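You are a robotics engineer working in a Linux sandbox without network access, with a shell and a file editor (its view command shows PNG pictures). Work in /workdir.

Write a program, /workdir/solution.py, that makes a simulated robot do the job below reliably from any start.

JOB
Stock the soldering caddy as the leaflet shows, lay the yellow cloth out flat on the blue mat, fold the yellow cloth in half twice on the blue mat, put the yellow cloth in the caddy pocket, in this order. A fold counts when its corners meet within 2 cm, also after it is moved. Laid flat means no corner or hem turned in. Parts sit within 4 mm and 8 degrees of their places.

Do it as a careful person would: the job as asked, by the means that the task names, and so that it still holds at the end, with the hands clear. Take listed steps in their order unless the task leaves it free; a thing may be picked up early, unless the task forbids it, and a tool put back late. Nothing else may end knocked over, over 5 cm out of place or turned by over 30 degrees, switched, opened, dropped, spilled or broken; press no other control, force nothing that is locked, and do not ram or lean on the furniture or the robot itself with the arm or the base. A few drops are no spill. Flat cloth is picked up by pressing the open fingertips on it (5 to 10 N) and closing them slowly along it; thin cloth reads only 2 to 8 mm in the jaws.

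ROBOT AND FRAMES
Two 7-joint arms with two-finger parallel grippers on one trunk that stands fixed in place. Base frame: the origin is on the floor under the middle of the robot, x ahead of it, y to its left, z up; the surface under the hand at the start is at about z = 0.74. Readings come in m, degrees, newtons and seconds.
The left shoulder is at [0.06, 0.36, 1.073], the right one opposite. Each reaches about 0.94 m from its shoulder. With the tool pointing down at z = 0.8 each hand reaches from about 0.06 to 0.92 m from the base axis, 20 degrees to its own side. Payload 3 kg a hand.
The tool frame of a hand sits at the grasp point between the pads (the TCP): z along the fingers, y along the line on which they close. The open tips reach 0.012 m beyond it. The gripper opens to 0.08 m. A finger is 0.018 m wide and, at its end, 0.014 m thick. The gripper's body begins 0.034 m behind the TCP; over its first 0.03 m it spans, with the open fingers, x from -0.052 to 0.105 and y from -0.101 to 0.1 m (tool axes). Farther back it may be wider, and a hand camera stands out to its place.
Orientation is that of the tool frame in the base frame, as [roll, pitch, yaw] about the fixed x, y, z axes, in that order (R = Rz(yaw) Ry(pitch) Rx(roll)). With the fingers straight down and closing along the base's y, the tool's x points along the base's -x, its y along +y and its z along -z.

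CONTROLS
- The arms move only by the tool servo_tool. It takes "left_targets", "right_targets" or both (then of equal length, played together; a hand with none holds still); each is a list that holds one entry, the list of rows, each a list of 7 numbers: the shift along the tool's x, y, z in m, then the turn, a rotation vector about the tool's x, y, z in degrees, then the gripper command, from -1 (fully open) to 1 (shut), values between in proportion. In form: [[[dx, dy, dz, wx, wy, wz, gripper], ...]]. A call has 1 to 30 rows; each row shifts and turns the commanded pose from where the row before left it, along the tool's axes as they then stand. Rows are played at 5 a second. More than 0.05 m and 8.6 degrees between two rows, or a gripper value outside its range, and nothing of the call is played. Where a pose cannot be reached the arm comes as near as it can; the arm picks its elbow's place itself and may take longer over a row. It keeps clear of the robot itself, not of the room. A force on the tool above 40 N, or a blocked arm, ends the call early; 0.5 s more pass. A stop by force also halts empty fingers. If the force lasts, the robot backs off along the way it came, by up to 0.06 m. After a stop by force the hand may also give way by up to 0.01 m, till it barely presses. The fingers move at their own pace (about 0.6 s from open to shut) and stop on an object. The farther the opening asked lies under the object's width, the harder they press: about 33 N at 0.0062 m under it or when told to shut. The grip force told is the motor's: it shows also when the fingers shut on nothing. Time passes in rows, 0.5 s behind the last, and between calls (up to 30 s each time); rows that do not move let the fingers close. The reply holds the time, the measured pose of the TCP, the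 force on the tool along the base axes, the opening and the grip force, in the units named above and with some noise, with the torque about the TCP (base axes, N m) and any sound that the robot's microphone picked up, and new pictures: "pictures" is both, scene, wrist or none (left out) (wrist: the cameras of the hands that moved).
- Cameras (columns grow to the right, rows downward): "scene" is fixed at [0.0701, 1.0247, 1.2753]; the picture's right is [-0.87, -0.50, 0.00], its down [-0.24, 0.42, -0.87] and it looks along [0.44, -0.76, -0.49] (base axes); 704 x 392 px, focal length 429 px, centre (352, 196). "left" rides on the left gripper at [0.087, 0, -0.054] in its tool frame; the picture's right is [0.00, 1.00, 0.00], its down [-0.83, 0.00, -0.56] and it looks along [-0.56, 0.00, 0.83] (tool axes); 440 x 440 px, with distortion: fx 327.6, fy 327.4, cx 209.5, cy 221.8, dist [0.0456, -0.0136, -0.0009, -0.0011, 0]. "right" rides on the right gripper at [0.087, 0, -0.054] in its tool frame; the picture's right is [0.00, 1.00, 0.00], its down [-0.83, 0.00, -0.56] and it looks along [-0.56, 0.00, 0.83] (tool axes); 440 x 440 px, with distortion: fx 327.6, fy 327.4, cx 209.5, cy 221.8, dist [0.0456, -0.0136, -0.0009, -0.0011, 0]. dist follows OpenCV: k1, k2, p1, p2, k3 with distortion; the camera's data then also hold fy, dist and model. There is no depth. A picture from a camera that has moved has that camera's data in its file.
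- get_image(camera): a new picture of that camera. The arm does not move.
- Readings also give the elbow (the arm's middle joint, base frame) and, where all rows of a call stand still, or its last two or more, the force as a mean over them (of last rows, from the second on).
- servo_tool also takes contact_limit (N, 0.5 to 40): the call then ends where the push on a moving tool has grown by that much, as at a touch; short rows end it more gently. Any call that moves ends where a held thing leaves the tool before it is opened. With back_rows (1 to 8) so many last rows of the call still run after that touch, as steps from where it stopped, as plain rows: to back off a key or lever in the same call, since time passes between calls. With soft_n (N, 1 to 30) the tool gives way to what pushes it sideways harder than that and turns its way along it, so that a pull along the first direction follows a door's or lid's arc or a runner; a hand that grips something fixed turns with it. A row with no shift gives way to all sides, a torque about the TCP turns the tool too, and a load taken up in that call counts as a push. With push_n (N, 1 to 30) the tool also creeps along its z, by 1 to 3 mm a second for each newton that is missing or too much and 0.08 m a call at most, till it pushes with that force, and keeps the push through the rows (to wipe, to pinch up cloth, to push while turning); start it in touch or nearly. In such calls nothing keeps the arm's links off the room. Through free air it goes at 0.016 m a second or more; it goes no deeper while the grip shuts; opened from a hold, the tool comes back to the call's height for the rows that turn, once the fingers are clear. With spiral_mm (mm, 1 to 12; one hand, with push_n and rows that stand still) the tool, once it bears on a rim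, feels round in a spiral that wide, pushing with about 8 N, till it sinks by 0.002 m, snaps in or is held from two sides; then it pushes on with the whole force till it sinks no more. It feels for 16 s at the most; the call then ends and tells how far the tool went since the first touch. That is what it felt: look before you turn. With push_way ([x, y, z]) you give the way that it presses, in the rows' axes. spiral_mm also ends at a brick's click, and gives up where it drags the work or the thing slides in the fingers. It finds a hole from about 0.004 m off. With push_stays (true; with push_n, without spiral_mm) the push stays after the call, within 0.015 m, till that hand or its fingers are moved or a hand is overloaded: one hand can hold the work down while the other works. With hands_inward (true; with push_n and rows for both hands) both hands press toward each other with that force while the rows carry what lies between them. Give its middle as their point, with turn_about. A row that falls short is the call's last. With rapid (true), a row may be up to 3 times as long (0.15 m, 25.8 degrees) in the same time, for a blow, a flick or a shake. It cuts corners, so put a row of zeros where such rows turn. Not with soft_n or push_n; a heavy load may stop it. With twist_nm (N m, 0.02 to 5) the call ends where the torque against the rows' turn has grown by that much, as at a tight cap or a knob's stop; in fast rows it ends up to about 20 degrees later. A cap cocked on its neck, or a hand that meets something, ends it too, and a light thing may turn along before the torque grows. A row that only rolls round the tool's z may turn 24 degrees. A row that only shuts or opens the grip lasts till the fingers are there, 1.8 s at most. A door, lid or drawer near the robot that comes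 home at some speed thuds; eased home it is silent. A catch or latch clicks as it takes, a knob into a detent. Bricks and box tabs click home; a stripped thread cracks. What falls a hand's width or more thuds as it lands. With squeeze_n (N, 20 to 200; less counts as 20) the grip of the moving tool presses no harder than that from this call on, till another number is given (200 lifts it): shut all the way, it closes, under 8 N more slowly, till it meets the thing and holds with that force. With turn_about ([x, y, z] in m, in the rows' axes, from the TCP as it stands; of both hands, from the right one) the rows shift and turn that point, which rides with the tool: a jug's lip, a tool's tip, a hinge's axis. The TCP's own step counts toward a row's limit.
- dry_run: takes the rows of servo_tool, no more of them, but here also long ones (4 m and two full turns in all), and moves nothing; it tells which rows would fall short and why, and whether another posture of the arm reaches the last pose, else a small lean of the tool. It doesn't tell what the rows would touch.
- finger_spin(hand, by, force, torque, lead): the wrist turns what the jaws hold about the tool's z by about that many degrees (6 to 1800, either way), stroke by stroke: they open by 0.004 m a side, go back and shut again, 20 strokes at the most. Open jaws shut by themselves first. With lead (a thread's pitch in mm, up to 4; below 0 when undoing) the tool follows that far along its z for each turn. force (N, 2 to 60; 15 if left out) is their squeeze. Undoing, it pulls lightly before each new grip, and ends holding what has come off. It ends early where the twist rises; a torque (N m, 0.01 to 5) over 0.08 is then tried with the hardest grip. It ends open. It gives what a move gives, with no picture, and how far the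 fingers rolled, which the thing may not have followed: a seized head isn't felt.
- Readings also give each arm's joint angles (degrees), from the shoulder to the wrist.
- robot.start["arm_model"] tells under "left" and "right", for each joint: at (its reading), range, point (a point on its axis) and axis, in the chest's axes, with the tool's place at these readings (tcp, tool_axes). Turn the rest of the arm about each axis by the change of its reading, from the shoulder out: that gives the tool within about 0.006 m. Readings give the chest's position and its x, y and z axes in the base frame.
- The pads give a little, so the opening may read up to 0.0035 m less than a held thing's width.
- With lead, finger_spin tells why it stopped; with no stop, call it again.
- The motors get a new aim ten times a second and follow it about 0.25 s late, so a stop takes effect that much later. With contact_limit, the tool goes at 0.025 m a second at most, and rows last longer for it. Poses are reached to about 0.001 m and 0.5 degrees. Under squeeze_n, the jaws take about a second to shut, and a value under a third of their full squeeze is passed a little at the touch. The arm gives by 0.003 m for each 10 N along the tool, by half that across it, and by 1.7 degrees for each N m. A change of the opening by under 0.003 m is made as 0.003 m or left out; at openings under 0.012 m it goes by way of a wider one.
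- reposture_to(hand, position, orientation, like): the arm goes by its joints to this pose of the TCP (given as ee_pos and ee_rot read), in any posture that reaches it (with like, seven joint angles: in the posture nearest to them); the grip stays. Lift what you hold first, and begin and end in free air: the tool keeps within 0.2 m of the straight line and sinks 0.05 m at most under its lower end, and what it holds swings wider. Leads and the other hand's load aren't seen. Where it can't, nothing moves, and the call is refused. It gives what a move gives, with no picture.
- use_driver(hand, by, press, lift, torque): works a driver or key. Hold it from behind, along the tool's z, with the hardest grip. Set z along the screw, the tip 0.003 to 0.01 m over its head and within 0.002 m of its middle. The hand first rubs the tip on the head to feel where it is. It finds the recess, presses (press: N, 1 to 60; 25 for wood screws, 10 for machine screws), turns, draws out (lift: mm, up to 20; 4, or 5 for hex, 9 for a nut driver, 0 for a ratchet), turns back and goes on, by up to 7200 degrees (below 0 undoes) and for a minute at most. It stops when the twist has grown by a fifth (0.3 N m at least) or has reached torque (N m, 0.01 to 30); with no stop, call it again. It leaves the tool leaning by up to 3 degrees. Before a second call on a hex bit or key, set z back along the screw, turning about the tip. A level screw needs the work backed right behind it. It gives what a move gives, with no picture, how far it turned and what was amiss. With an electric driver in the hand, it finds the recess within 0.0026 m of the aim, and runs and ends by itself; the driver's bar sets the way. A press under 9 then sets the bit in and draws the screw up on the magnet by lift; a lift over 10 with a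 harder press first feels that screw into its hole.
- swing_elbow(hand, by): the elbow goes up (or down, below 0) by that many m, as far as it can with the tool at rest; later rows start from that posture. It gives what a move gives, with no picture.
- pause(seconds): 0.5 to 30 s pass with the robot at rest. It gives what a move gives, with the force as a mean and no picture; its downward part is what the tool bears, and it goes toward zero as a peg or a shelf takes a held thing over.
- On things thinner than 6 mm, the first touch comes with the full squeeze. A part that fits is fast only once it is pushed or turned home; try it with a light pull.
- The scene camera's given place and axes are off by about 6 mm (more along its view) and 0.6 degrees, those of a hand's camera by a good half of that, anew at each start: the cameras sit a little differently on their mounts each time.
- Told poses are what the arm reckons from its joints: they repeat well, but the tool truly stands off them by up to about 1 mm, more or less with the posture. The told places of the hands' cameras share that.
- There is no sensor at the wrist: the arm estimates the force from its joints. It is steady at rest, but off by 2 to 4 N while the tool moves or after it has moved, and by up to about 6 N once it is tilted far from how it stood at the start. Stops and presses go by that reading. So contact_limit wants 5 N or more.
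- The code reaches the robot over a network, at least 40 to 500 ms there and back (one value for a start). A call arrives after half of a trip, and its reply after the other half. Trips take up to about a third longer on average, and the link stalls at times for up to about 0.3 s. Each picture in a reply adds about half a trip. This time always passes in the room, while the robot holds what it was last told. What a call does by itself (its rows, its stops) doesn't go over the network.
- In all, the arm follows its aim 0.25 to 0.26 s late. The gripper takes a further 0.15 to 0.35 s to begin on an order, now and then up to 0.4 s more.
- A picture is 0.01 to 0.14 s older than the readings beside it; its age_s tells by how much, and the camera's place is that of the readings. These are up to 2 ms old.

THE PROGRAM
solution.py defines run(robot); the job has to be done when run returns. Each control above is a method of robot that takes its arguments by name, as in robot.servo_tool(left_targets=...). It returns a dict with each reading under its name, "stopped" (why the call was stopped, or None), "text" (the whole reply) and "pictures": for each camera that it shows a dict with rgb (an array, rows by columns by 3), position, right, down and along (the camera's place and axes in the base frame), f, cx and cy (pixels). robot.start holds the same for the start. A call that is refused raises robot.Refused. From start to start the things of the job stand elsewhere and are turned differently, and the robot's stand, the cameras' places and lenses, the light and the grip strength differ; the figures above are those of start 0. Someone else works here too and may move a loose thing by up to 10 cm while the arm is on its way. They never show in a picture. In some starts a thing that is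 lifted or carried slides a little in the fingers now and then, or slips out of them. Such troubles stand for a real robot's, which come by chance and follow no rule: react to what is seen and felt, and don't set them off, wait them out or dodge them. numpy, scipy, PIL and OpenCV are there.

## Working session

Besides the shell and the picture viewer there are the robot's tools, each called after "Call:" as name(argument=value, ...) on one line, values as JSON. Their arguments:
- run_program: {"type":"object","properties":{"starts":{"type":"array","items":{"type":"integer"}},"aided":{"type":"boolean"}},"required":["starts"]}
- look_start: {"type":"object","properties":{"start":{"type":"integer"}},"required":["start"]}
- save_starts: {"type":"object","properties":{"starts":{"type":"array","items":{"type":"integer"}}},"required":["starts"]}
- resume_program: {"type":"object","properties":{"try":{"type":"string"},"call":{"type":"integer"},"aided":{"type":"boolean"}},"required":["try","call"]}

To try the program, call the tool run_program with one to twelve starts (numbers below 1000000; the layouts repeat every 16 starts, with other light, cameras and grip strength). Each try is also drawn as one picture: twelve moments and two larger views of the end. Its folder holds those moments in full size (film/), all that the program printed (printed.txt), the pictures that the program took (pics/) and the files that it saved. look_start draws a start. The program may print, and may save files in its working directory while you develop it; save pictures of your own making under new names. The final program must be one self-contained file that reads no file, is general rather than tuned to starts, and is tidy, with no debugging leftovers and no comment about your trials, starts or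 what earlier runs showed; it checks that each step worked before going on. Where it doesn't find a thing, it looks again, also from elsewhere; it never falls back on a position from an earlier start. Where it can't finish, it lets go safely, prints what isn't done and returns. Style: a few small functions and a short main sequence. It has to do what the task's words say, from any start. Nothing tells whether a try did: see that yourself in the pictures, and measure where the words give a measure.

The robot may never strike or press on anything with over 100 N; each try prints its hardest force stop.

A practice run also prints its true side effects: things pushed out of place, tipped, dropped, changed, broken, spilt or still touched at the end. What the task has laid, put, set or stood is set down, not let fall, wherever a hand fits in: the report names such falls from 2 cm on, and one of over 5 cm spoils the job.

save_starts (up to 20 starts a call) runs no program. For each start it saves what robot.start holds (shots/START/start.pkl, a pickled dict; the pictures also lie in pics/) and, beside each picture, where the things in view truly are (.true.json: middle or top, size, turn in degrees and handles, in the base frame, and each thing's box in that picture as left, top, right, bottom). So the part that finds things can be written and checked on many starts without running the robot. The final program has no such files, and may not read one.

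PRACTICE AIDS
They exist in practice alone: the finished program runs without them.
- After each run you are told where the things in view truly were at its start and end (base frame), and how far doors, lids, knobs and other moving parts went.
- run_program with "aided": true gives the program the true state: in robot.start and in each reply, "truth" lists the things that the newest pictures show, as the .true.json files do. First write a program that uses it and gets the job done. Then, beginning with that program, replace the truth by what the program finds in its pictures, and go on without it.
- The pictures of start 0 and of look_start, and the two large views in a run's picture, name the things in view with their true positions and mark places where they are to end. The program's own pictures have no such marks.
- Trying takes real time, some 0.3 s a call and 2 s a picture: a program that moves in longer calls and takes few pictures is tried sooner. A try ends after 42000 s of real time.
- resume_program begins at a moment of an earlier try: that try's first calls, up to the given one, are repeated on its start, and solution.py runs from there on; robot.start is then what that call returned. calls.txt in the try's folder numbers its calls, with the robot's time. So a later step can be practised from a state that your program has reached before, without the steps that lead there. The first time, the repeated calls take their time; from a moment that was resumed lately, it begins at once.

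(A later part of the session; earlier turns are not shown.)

View /workdir/runs/057_start907/film.png

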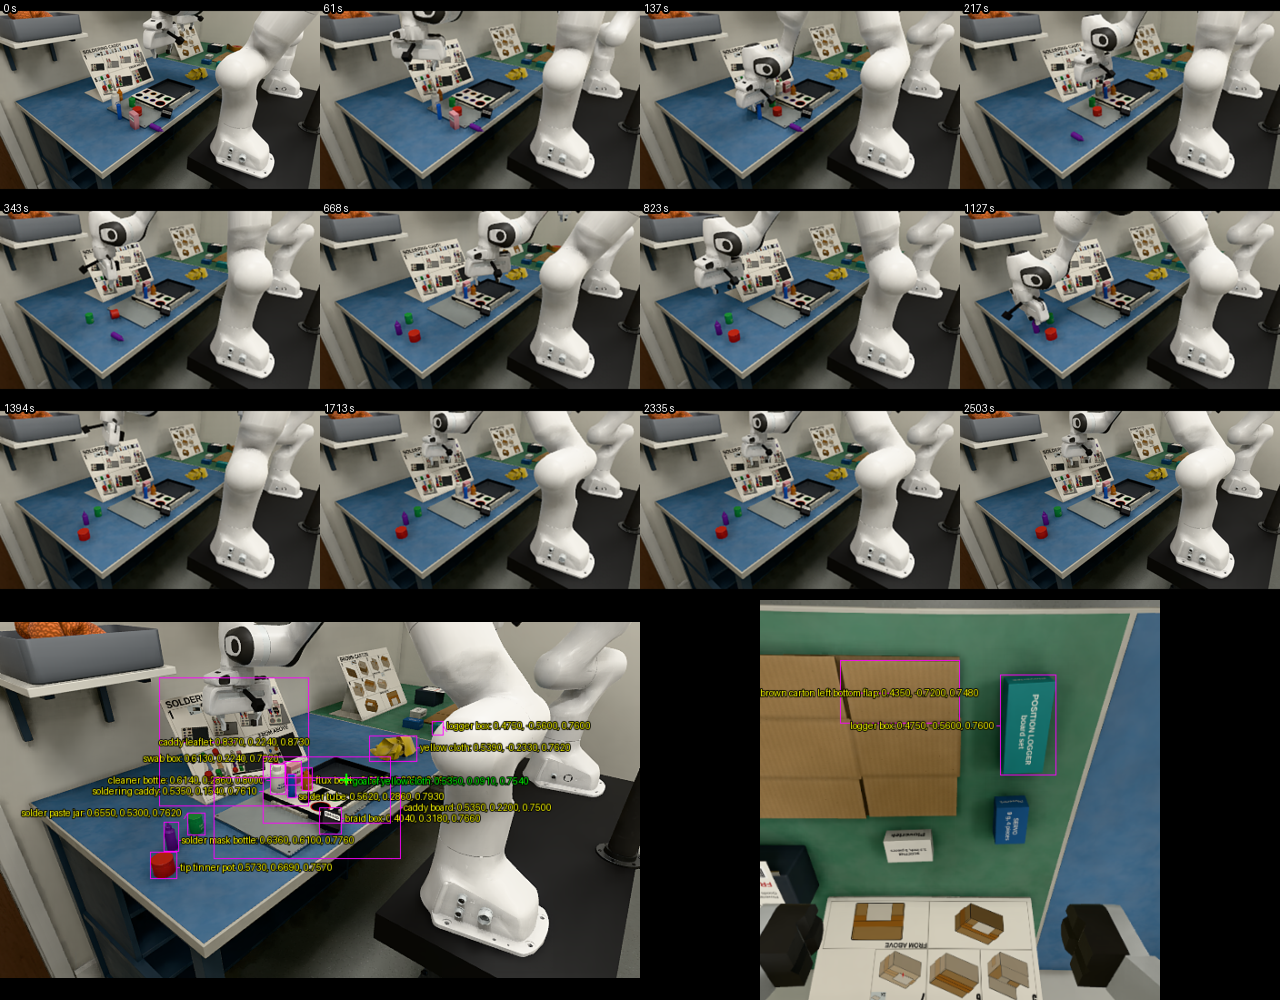

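View /workdir/runs/057_start903/film.png

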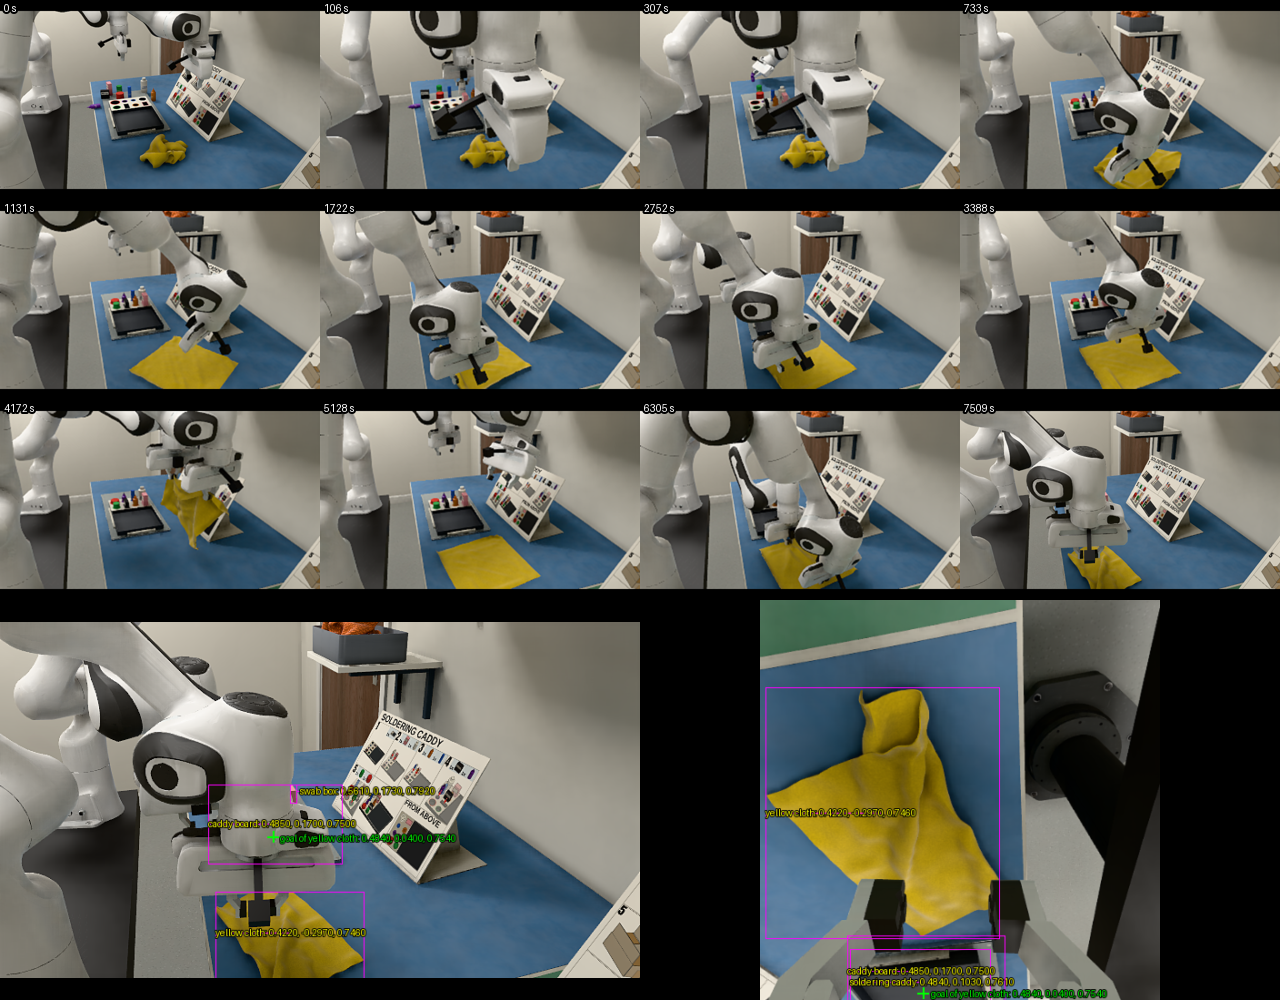

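```bash
cd /workdir; cmp solution.py final_v1.py && echo same; wc -l src/* 2>/dev/null; ls; cat runs/057_start907/printed.txt | head -50
```

```text
same
   309 src/a_core.py
   309 src/a_core_048.py
   116 src/b_view.py
    52 src/b_view_old.py
    31 src/c_bench.py
    31 src/c_bench_old.py
   100 src/c_parts.py
    96 src/core0.py
    94 src/d_bench.py
   148 src/d_find.py
   148 src/d_find_047.py
   381 src/d_stock.py
   358 src/d_stock_047.py
   365 src/d_stock_048.py
   378 src/d_stock_051.py
   285 src/e_cloth.py
   152 src/e_shape.py
    77 src/e_shape_028.py
    93 src/e_shape_033.py
   120 src/e_shape_038.py
   127 src/e_shape_047.py
   152 src/e_shape_049.py
   152 src/e_shape_051.py
   702 src/f_cloth.py
   256 src/f_cloth_021.py
   317 src/f_cloth_024.py
   356 src/f_cloth_028.py
   368 src/f_cloth_033.py
   474 src/f_cloth_038.py
   528 src/f_cloth_039.py
   560 src/f_cloth_040.py
   592 src/f_cloth_043.py
   571 src/f_cloth_044.py
   588 src/f_cloth_047.py
   629 src/f_cloth_048.py
   661 src/f_cloth_049.py
   696 src/f_cloth_050.py
   708 src/f_cloth_051.py
   713 src/f_cloth_052.py
   699 src/f_cloth_053.py
   700 src/f_cloth_054.py
    21 src/g_main.py
    34 src/view0.py
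 14247 total
__pycache__
b.sh
build.sh
ds.pkl
ed.py
exp
fake.py
final.py
final_v1.py
flat.pkl
keep001.pkl
keep002.pkl
keep003.pkl
keep004.pkl
keep005.pkl
keep006.pkl
keep007.pkl
keep008.pkl
keep009.pkl
keep010.pkl
keep011.pkl
keep012.pkl
keep013.pkl
keep014.pkl
keep015.pkl
keep016.pkl
keep017.pkl
keep018.pkl
keep019.pkl
keep020.pkl
keep021.pkl
keep022.pkl
keep023.pkl
keep024.pkl
keep025.pkl
keep026.pkl
keep027.pkl
keep028.pkl
keep029.pkl
keep030.pkl
keep031.pkl
keep032.pkl
keep033.pkl
keep034.pkl
keep035.pkl
keep036.pkl
lc.sh
ld.py
lg.sh
lint.py
log.txt
lr.sh
m.py
mp.py
off.py
pics
pk.py
runs
seq.py
shots
solution.py
src
start0
t_asl.py
t_at.py
t_bend.py
t_bend2.py
t_box.py
t_caddy0.py
t_cal.py
t_chat.py
t_chat2.py
t_cl.py
t_cls.py
t_cnt.py
t_col.py
t_conv.py
t_corner.py
t_cyc.py
t_dbg.py
t_dry.py
t_dry2.py
t_ds.py
t_dsf.py
t_dsv.py
t_ear.py
t_ears.py
t_f2.py
t_f3.py
t_f4.py
t_far.py
t_find.py
t_flat.py
t_flat2.py
t_flat3.py
t_flaw.py
t_fold.py
t_force.py
t_g5.py
t_gap.py
t_gate.py
t_gt.py
t_h0.py
t_hem.py
t_hov.py
t_hs.py
t_hs2.py
t_line.py
t_lip.py
t_loop.py
t_low.py
t_off2.py
t_off3.py
t_once.py
t_once2.py
t_ops.py
t_pairs.py
t_peek.py
t_pf.py
t_pic.py
t_pin.py
t_pl4.py
t_pl5.py
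t_pl6.py
t_pl7.py
t_place.py
t_plan.py
t_plan2.py
t_plan3.py
t_pocket.py
t_pocket2.py
t_pred.py
t_prof.py
t_rel.py
t_res.py
t_res2.py
t_sb.py
t_seq.py
t_sf.py
t_shear.py
t_shear2.py
t_side.py
t_sl.py
t_smoke.py
t_smoke2.py
t_smoke3.py
t_sp.py
t_st.py
t_states.py
t_ter.py
t_top.py
t_track.py
t_track2.py
t_trail.py
t_train.py
t_train2.py
t_unc.py
t_unc2.py
t_why.py
t_why2.py
t_why3.py
t_wipe.py
t_x.py
t_zoom.py
top.py
tp.py
v
Not done: stocking the caddy; laying out, folding and stowing the cloth (not in the caddy: braid box, mask bottle, tinner pot, paste jar).
```

```bash
cd /workdir; cat src/d_stock.py
```

```text
# ---------------------------------------------------------------- stocking: looking

MOUNT = np.array([0.004, 0.004, 0.004, 0.007, 0.007, 0.007])
RIGHT_REST = np.array([0.42, -0.66, 1.1]), tool(0)


def look_around(rig, caddy, yaws, beside=0.16):
    """Pictures of the board and the mat round it from several sides."""
    rig.lift(["left"], CRUISE)
    middle, views = placed(np.array([0, beside, 0]), caddy)[:2], []
    for yaw in sorted(yaws, reverse=bool(split("left", *rig.pose("left"))[5] > -50)):
        rig.go({"left": [(*camera_at(above(middle - toward(yaw) * 0.15, 0.4), yaw, 13), 0.08)]})
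        rig.unwind("left")
        views.append(rig.view("left"))
    return views


def set_right_camera(rig, parts, caddy):
    """Sets the right camera's mount right by the caddy's holes."""
    rig.travel("left", above(caddy[0][:2] + [0, 0.3], 0.28), tool(-60))
    views = []
    for offset, height, yaw in (((-0.02, -0.2), 0.36, 80), ((0, -0.12), 0.18, 100), ((-0.12, -0.1), 0.28, 30)):
        rig.travel("right", *in_reach("right", above(caddy[0][:2] + offset, height), tool(yaw)))
        views.append(rig.view("right"))
    rig.mount["right"] = fit_caddy(views, parts, caddy, np.zeros(6), np.r_[0.0005, 0.0005, 0.0002, 0, 0, 0.002, MOUNT], (14, 8, 4, 2, 2))[1]
    log("right mount", rig.mount["right"], np.concatenate(fit_caddy.last[1]).std())  #DEV
    rig.travel("right", *RIGHT_REST)


def meet_bench(rig):
    """Finds the caddy, uses its holes to set the cameras' mounts right, and finds the parts."""
    parts = leaflet_parts()
    rig.lift(HANDS, 0.3)
    rig.travel("right", *RIGHT_REST)
    for place in ((0.4, 0.25, 1.17), (0.4, 0.05, 1.17), (0.4, 0.5, 1.17), (0.48, 0.25, 1.12), (0.3, 0.25, 1.2)):
        rig.go({"left": [(*camera_at(np.array(place), 0, 18), 0.08)]})
        views = [rig.view("left")]
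        caddy = find_caddy(views[0], parts)
        if caddy:
            break
    else:
        raise Unfinished("the caddy was not found")
    for yaw in SIDES[0]:
        rig.go({"left": [(above(caddy[0], 0.17), tool(yaw))]})
        views.append(rig.view("left"))
    views += look_around(rig, caddy, SIDES[0])
    caddy, rig.mount["left"] = fit_caddy(views[1:], parts, caddy, np.zeros(6), np.r_[0.01, 0.01, 0.0002, 0, 0, 0.05, MOUNT], (14, 8, 4, 2, 2))
    log("caddy", caddy[0], heading(caddy[1][:, 0]), rig.mount["left"])  #DEV
    views[0].aim(rig.mount["left"])
    bench = Bench(caddy, parts, views[-3:])
    survey(rig, bench, [bench.note(view) for view in views][-3:])
    set_right_camera(rig, parts, caddy)
    return bench


def shows(view, part, others):
    """The share of the part's upper body that has its colour in a picture; nan if it can't be seen there."""
    spots = np.array([(x, y, part.shoulder - z) for x in (-0.004, 0.004) for y in (-0.004, 0.004) for z in (0.002, 0.008)])
    return np.mean(sample(likeness(view, part, others), view.pixels(placed(spots, part.pose)), np.nan))


def search(bench, views, parts):
    """Finds these parts in the pictures, unless they showed better in earlier ones."""
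    for part in parts:
        earlier = part.pose, part.support, part.views
        part.pose, part.support, part.views = max((*locate(views, part, bench.parts, bench.caddy), views), earlier, key=lambda fit: fit[1])
    for part in (part for part in parts if part.pose and part.views is views):
        likes = [likeness(view, part, bench.parts) for view in views]
        find_top(views if part.is_box else [], likes, part)
        part.pose = settle(views, likes, part, part.pose)[0]
        part.seated = norm(part.pose[0] - bench.seat(part, 0)[0]) < 0.005 and part.tilt() < 8
        tell(part, "survey %.2f" % part.support)  #DEV


def survey(rig, bench, views):
    """Checks the seated parts and finds the others, looking further left for any that don't show well."""
    for part in bench.parts:
        part.seated = part.seated and sum(shows(view, part, bench.parts) < 0.4 for view in views) < 2
        if not part.seated:
            part.pose, part.support, part.sure = None, 0, 0
    search(bench, views, [part for part in bench.parts if not part.seated])
    doubtful = [part for part in bench.parts if not part.seated and part.support < WELL_SEEN]
    if doubtful:
        log("  FURTHER", [part.name for part in doubtful])  #DEV
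        search(bench, [bench.note(view) for view in look_around(rig, bench.caddy, (70, 0, -70), 0.38)], doubtful)


def look_again(rig, bench, part):
    """Takes a close look at a part; tells whether it and its neighbours are still about where they were."""
    views, before = [bench.note(rig.view("left")), *part.views], part.pose
    likes = [likeness(view, part, bench.parts) for view in views]
    part.pose, support = refine(views[:1], likes, part, before, ON_THE_LEVEL, (10, 5, 3, 2))
    if part.views and norm(part.pose[0] - before[0]) < 0.004:
        part.pose = settle(views, likes, part, part.pose)[0]
    gone = [other for other in bench.parts if other.pose and not other.seated and norm(other.pose[0] - other.missed_at) > 0.005
            and shows(views[0], other, bench.parts) < 0.2]
    for other in gone:
        other.missed_at = other.pose[0]
    tell(part, "again %.2f moved %s gone %s" % (support, np.round((part.pose[0] - before[0]) * 1000, 1), [o.name for o in gone]))  #DEV
    find_top(views[:1], likes, part)
    return not gone and (support > 0.2 or np.isnan(shows(views[0], part, bench.parts)))


# ---------------------------------------------------------------- stocking: planning

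SIDES = (70, -50, -170), (40, -30, -120), (10, -80, -160)
SLACK, TIGHT = 0.012, 0.005
CRUISE = 0.195
STOCKING_TIME = 2500


def ease(terrain, pose, opening):
    """How comfortably the left hand comes down to a pose; below 0 it can't."""
    (p, R), high = pose, (above(pose[0], CRUISE), pose[1])
    reach = min(reach_left("left", *pose), reach_left("left", *high)) if R[2, 2] < -0.47 else -1
    folded = norm((p - 0.21 * R[:, 2] - SHOULDER["left"])[:2]) < 0.4
    room = terrain.room_for_hand(pose, opening) if reach > -0.052 * folded else 0
    if room < 0.0005 or not terrain.bench.under_shelf(high):
        return -9
    wrist = min(150 - abs(split("left", p, R)[5] - easy_yaw("left", p - 0.21 * R[:, 2])), 2 * (wrist_bend("left", *high) - 20))
    return -9 if wrist < 0 else 1 + 150 * min(room, 0.007) + 8 * min(reach, 0.03) + min(wrist, 50) / 200 - np.arccos(min(-R[2, 2], 1)) / 1.6


def grips_on(part, pose):
    """The tool poses that hold a part, each with the width held and a worth; a short one that lies may be held by its ends."""
    p, R = pose
    if not part.is_box and R[2, 2] < 0.999:
        R = R @ turn(UP, heading(R[2]))
    depths = {min(depth, part.shoulder) for depth in (0.001, 0.009, 0.018, 0.03)}
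    pitches = {side * pitch for side in (1, -1) for pitch in (0, 15, 30, 35, 40, 45, 60, 75, 90, 105, 120)}
    for spin, pitch, depth in itertools.product(range(0, 360, 90 if part.is_box else 15), pitches, depths):
        q, S = compose((p, R), (UP * (part.shoulder - depth), tool(spin, pitch)))
        width = part.size[0 if spin % 180 else 1]
        if S[2, 2] < -0.47 and abs(S[2, 1]) < 0.3:
            lowest = p[2] - part.depth(R) + 0.004 + tip_depth(S, width + SLACK)
            for rise in (0, 0.0045)[:1 + (q[2] < lowest)]:
                yield (np.r_[q[:2], max(q[2], lowest + rise)], S), width, 0.3 * (depth > 0.005) - 5 * depth - abs(S[2, 1]) - 100 * rise
    for side, pitch in itertools.product((90, -90), (0, 20, -20)):
        if abs(R[2, 2]) < 0.3 and part.size[2] < 0.066:
            S = tool(heading(R[:, 2]) + side, pitch)
            yield (p + UP * max(0.004 + tip_depth(S, part.size[2] + SLACK) - part.depth(R), 0), S), part.size[2], -1


def picks(bench, part, others):
    """The grips that the hand can get to between other solids, the best first: worth, tool pose, width held and opening."""
    found, terrain = [], Terrain(bench, others + [0.88 * solid + 0.12 * part.pose[0] for solid in part.at()])
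    for pose, width, worth in grips_on(part, part.pose):
        for slack, loss in ((SLACK, 0), (TIGHT, 0.6)):
            comfort = ease(terrain, pose, width + slack)
            if comfort > 0:
                found.append((worth + comfort - loss, pose, width, width + slack))
                break
    return sorted(found, key=lambda pick: -pick[0])


def boxed_in(bench, part):
    """Whether a part would be much harder to get at once those before it are seated."""
    earlier = bench.parts[:bench.parts.index(part)]
    seated = [solid for other in earlier for solid in other.at(bench.seat(other, 90))]
    now, then = (max([0] + [pick[0] for pick in picks(bench, part, others)])
                 for others in (bench.solids([part]), bench.solids(earlier + [part]) + seated))
    return then < min(1.6, now - 0.3)


def free_spots(bench, terrain, to_stay=False):
    """Two places on the mat beside the board with room round them; what is to stay there keeps off the handiest one."""
    spots = placed(np.mgrid[-0.1:0.13:0.02, 0.275:0.43:0.02, -0.018:-0.017].reshape(3, -1).T, bench.caddy)
    radii = norm(spots[:, :2] - SHOULDER["left"][:2])
    worths = np.minimum(terrain.room(spots), 0.07 if to_stay else 0.11) - 0.2 * abs(radii - (0.62 if to_stay else 0.44))
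    best = spots[np.argmax(worths)]
    return [best, spots[np.argmax(worths - (norm(spots - best) < 0.07))]]


def can_be_raised(terrain, part, pose, uprights):
    """Whether a part that lies in this pose could be stood up in one go."""
    grips = ((hand, compose(inverse(pose), hand), width) for hand, width, _ in grips_on(part, pose))
    return any(grip[1][2, 2] < -0.47 and ease(terrain, hand, width + SLACK) > 1
               and any(ease(terrain, compose(goal, grip), width + TIGHT) > 1 for goal in uprights) for hand, grip, width in grips)


def goals_for(bench, terrain, part, seat):
    """Where to take a part next, as lists of poses, the best list first: into its hole, upright on the mat, or lying there."""
    if seat and part.tilt() < 6:
        yield [bench.seat(part, yaw) for yaw in ((90, 270) if part.is_box else range(0, 360, 15))]
    turns = [turn(UP, yaw) for yaw in range(0, 360, 30)]
    for to_stay in [True] * (not seat) + [False]:
        uprights = [(above(spot, part.size[2] / 2), R) for spot in free_spots(bench, terrain, to_stay) for R in turns]
        yield uprights
    lying = at_rest(part, part.pose)[1] if 45 < part.tilt() < 135 else turn([1, 0, 0], 90)
    poses = [(above(p, part.depth(lying)), R @ lying) for p, R in uprights]
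    poses = [(p, R) for p, R in poses if norm(p - part.pose[0]) > 0.04 or angle_between(R, lying) > 45]
    yield [pose for pose in poses if can_be_raised(terrain, part, pose, uprights)]


def path_between(start, end):
    """Straight up, across at a safe height, and straight down."""
    return [(above(start[0], max(CRUISE, start[0][2] - MAT)), start[1]), (above(end[0], CRUISE), end[1]), end]


def plan_shift(rig, bench, part, seat):
    """The best grip (in the part's axes), the width held, the opening and the part's goal; None if there is no way."""
    choices, terrain = picks(bench, part, bench.solids([part])), Terrain(bench, bench.solids([part]))
    for goals in goals_for(bench, terrain, part, seat):
        plans = []
        for worth, pose, width, opening in choices:
            grip = compose(inverse(part.pose), pose)
            for goal in goals * (len(plans) < 200):
                end = compose(goal, grip)
                comfort = ease(terrain, end, width + TIGHT) - angle_between(pose[1], end[1]) / 900
                plans += [(worth + comfort, pose, end, (grip, width, opening, goal))] * bool(comfort > 0)
        plans.sort(key=lambda plan: -plan[0])
        for worth, pose, end, plan in [plans[i] for i in (0, 1, 3, 7, 15, 30, 60, 120) if i < len(plans)]:
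            ways = {"left": path_between(rig.pose("left"), pose) + path_between(pose, end)}
            high = [row[:2] for row in rig.tracks(ways, 0.24)["left"][3:] if row[0][2] > MAT + CRUISE - 0.001]
            if all(terrain.room_for_hand(row, 0.08) > 0.004 and bench.under_shelf(row) for row in high) and rig.can_reach(ways):
                log("  plan", part.name, "%.2f" % worth, len(choices), len(plans), "pick", split("left", *pose).round(3), "%.4f" % terrain.room_for_hand(pose, plan[2]), "put", split("left", *end).round(3), "%.4f" % terrain.room_for_hand(end, plan[1] + TIGHT), "w", np.array(plan[1:3]))  #DEV
                return plan


# ---------------------------------------------------------------- stocking: moving a part

def come_above(rig, pose, opening):
    ways = path_between(rig.pose("left"), pose)[:2]
    arrived = rig.go({"left": [ways[0], (*ways[1], opening)]})
    rig.unwind("left")
    return arrived


def feel_down(rig, pose, last, opening):
    """Goes down to a pose, the last stretch by touch; tells how far above it the hand ended."""
    stopped = rig.move({"left": [(*raised(pose, last), opening)]}, 0.12)
    for attempt in range(3):
        if not (stopped or rig.is_at("left", *pose, 0.0035)):
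            stopped = rig.move({"left": [(*pose, opening)]}, 0.05, contact_limit=7)
    return rig.pose("left")[0][2] - pose[0][2]


def release(rig, opening):
    """Opens the fingers a little and goes straight up."""
    pose = rig.pose("left")
    rig.play({"left": [(*pose, opening)] * 3})
    rig.move({"left": [raised(pose, 0.008), raised(pose, 0.03), (above(pose[0], CRUISE), None)]}, 0.15)


def holds(rig, width):
    return -0.005 < rig.width("left") - width < 0.002


def take(rig, part, grip, width, opening):
    """Grips the part; tells whether the hand holds it."""
    pose, top = compose(part.pose, grip), np.vstack(part.at())[:, 2].max()
    rig.go({"left": [(above(pose[0], CRUISE - 0.02), pose[1], opening)]})
    if feel_down(rig, pose, top + 0.025 - pose[0][2], opening) < 0.003:
        rig.play({"left": [(*pose, 0)]}, squeeze_n=20)
        say(rig, "  gripped %.4f" % width, ["left"])  #DEV
        if holds(rig, width):
            part.views = []
            return True
    release(rig, opening)


def in_hand(rig, bench, part, grip):
    """Looks at the held part, which may have slid; gives the picture and the grip as it now is."""
    view, hand = bench.note(rig.view("left")), rig.pose("left")
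    part.pose = before = compose(hand, inverse(grip))
    freedom = np.array([0.002, 0.001, 0.006, 0.005, 0.06, 0.01])
    pose, support = refine([view], [likeness(view, part, bench.parts)], part, before, freedom, (16, 10, 5, 3, 2), hand[1])
    slid = placed(-UP * part.size[2] / 2, pose) - placed(-UP * part.size[2] / 2, before)
    log("  in hand %.2f" % support, "foot", (slid * 1000).round(1), "turn", (np.degrees(Rotation.from_matrix(pose[1] @ before[1].T).as_rotvec()) @ hand[1]).round(1), "w", rig.width("left"))  #DEV
    if support > 0.25 and (norm(slid) > 0.0045 or angle_between(pose[1], before[1]) > 3.5):
        part.pose = pose
    tell(part, "held")  #DEV
    return view, compose(inverse(part.pose), hand)


def hover(rig, bench, part, grip, goal):
    """Brings the held part just over its goal and looks at it there; gives the picture and the grip."""
    end = compose(goal, grip)
    if come_above(rig, end, 0):
        rig.go({"left": [raised(end, 0.05)]}, 0.15)
    return in_hand(rig, bench, part, grip)


def press_home(rig, part):
    """Presses on a part that may stick in its hole; tells whether it is down then."""
    pose = part.pose[0] + UP * (part.size[2] / 2 + 0.012), tool(split("left", *rig.pose("left"))[5])
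    rig.go({"left": [(above(pose[0], CRUISE), pose[1], 0)]})
    if feel_down(rig, raised(pose, -0.002), 0.028, 0) > 0.004:
        rig.play({"left": [(*rig.pose("left"), 0)] * 6}, push_n=15)
    short = rig.pose("left")[0][2] - pose[0][2]
    say(rig, "  pressed %.4f" % short, ["left"])  #DEV
    rig.lift(["left"], CRUISE)
    return short < 0.003


def insert(rig, bench, part, grip, width, goal):
    """Puts the held part into its hole, and failing that back on the mat; tells whether it is seated."""
    for attempt in range(3):
        view, grip = hover(rig, bench, part, grip, goal)
        if not holds(rig, width):
            return False
        seen = fit_caddy([view], bench.parts, bench.caddy, rig.mount["left"], np.r_[0.001, 0.001, np.zeros(10)], (4, 2, 2))[0]
        log("  hole", ((seen[0] - bench.caddy[0]) * 1000).round(1))  #DEV
        end = compose((goal[0] + seen[0] - bench.caddy[0] - 0.002 * UP, goal[1]), grip)
        short = feel_down(rig, end, CADDY_TOP - HOLE_FLOOR + 0.008, 0)
        say(rig, "  down %.4f" % short, ["left"])  #DEV
        if 0.005 < short < 0.035:
            rig.play({"left": [(*rig.pose("left"), 0)] * 5}, push_n=8, spiral_mm=4, push_way=(-end[1][2]).tolist())
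            short = rig.pose("left")[0][2] - end[0][2]
            say(rig, "  spiral %.4f" % short, ["left"])  #DEV
        if short < 0.015 and holds(rig, width):
            release(rig, width + TIGHT)
            part.pose = goal
            part.seated = short < 0.005 or press_home(rig, part)
            return part.seated
    spot = free_spots(bench, Terrain(bench, bench.solids([part])))[0]
    set_down(rig, bench, part, grip, width, (above(spot, part.size[2] / 2), goal[1]))
    return False


def set_down(rig, bench, part, grip, width, goal):
    """Sets the held part down on the mat; tells whether that went as planned."""
    end = compose(goal, hover(rig, bench, part, grip, goal)[1])
    if not holds(rig, width):
        return False
    short = feel_down(rig, raised(end, -0.003), 0.028, 0)
    say(rig, "  down %.4f" % short, ["left"])  #DEV
    release(rig, width + SLACK)
    part.pose = goal
    return short < 0.009


def viewpoint(bench, part):
    """A pose from which the left camera has a close look at a part."""
    poses = [in_reach("left", above(part.pose[0][:2] - toward(-30) * back, CRUISE), tool(-30)) for back in (0.03, 0.07, 0.11, 0.2)]
    return next(filter(bench.under_shelf, poses), poses[-1])


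def shift(rig, bench, part, seat):
    """Takes a part one step on toward its hole, or out of the way; tells whether all went as planned, None if there is no way."""
    if part.tilt() > 6 and part.views:
        come_above(rig, viewpoint(bench, part), 0.08)
        if not look_again(rig, bench, part):
            return False
    plan = plan_shift(rig, bench, part, seat)
    if not plan:
        return None
    (grip, width, opening, goal), before = plan, part.pose
    if not (come_above(rig, compose(before, grip), 0.08) and look_again(rig, bench, part)):
        return False
    if norm(part.pose[0] - before[0]) > 0.004 or angle_between(part.pose[1], before[1]) > 8:
        return True
    put = insert if norm(goal[0] - bench.seat(part, 0)[0]) < 0.001 else set_down
    return bool(take(rig, part, grip, width, opening) and put(rig, bench, part, grip, width, goal))


def advance(rig, bench, aside):
    """Takes the next part of the leaflet a step on, after moving aside what is in its way or would be boxed in."""
    loose = [part for part in bench.parts if not part.seated]
    if not (loose and loose[0].pose):
        return False
    others = [part for part in loose[1:] if part.pose and part not in aside]
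    early = [part for part in others if part.tilt() > 45 and boxed_in(bench, part)]
    for part in early + loose[:1] + sorted(others, key=lambda other: norm(other.pose[0] - loose[0].pose[0])):
        say(rig, "== %s" % part.name, [])  #DEV
        done = shift(rig, bench, part, part is loose[0])
        if done is not None:
            aside += [part] * (not part.views)
            return done
    aside.clear()


def stock(rig, bench):
    """Seats the parts in the leaflet's order, looking them all over whenever something is amiss and at the end."""
    sides, aside = itertools.cycle(SIDES), []
    while rig.now["t"] < STOCKING_TIME:
        if not advance(rig, bench, aside):
            survey(rig, bench, [bench.note(view) for view in look_around(rig, bench.caddy, next(sides))])
            if all(part.seated for part in bench.parts):
                return
    raise Unfinished("not in the caddy: " + ", ".join(part.name for part in bench.parts if not part.seated))
```

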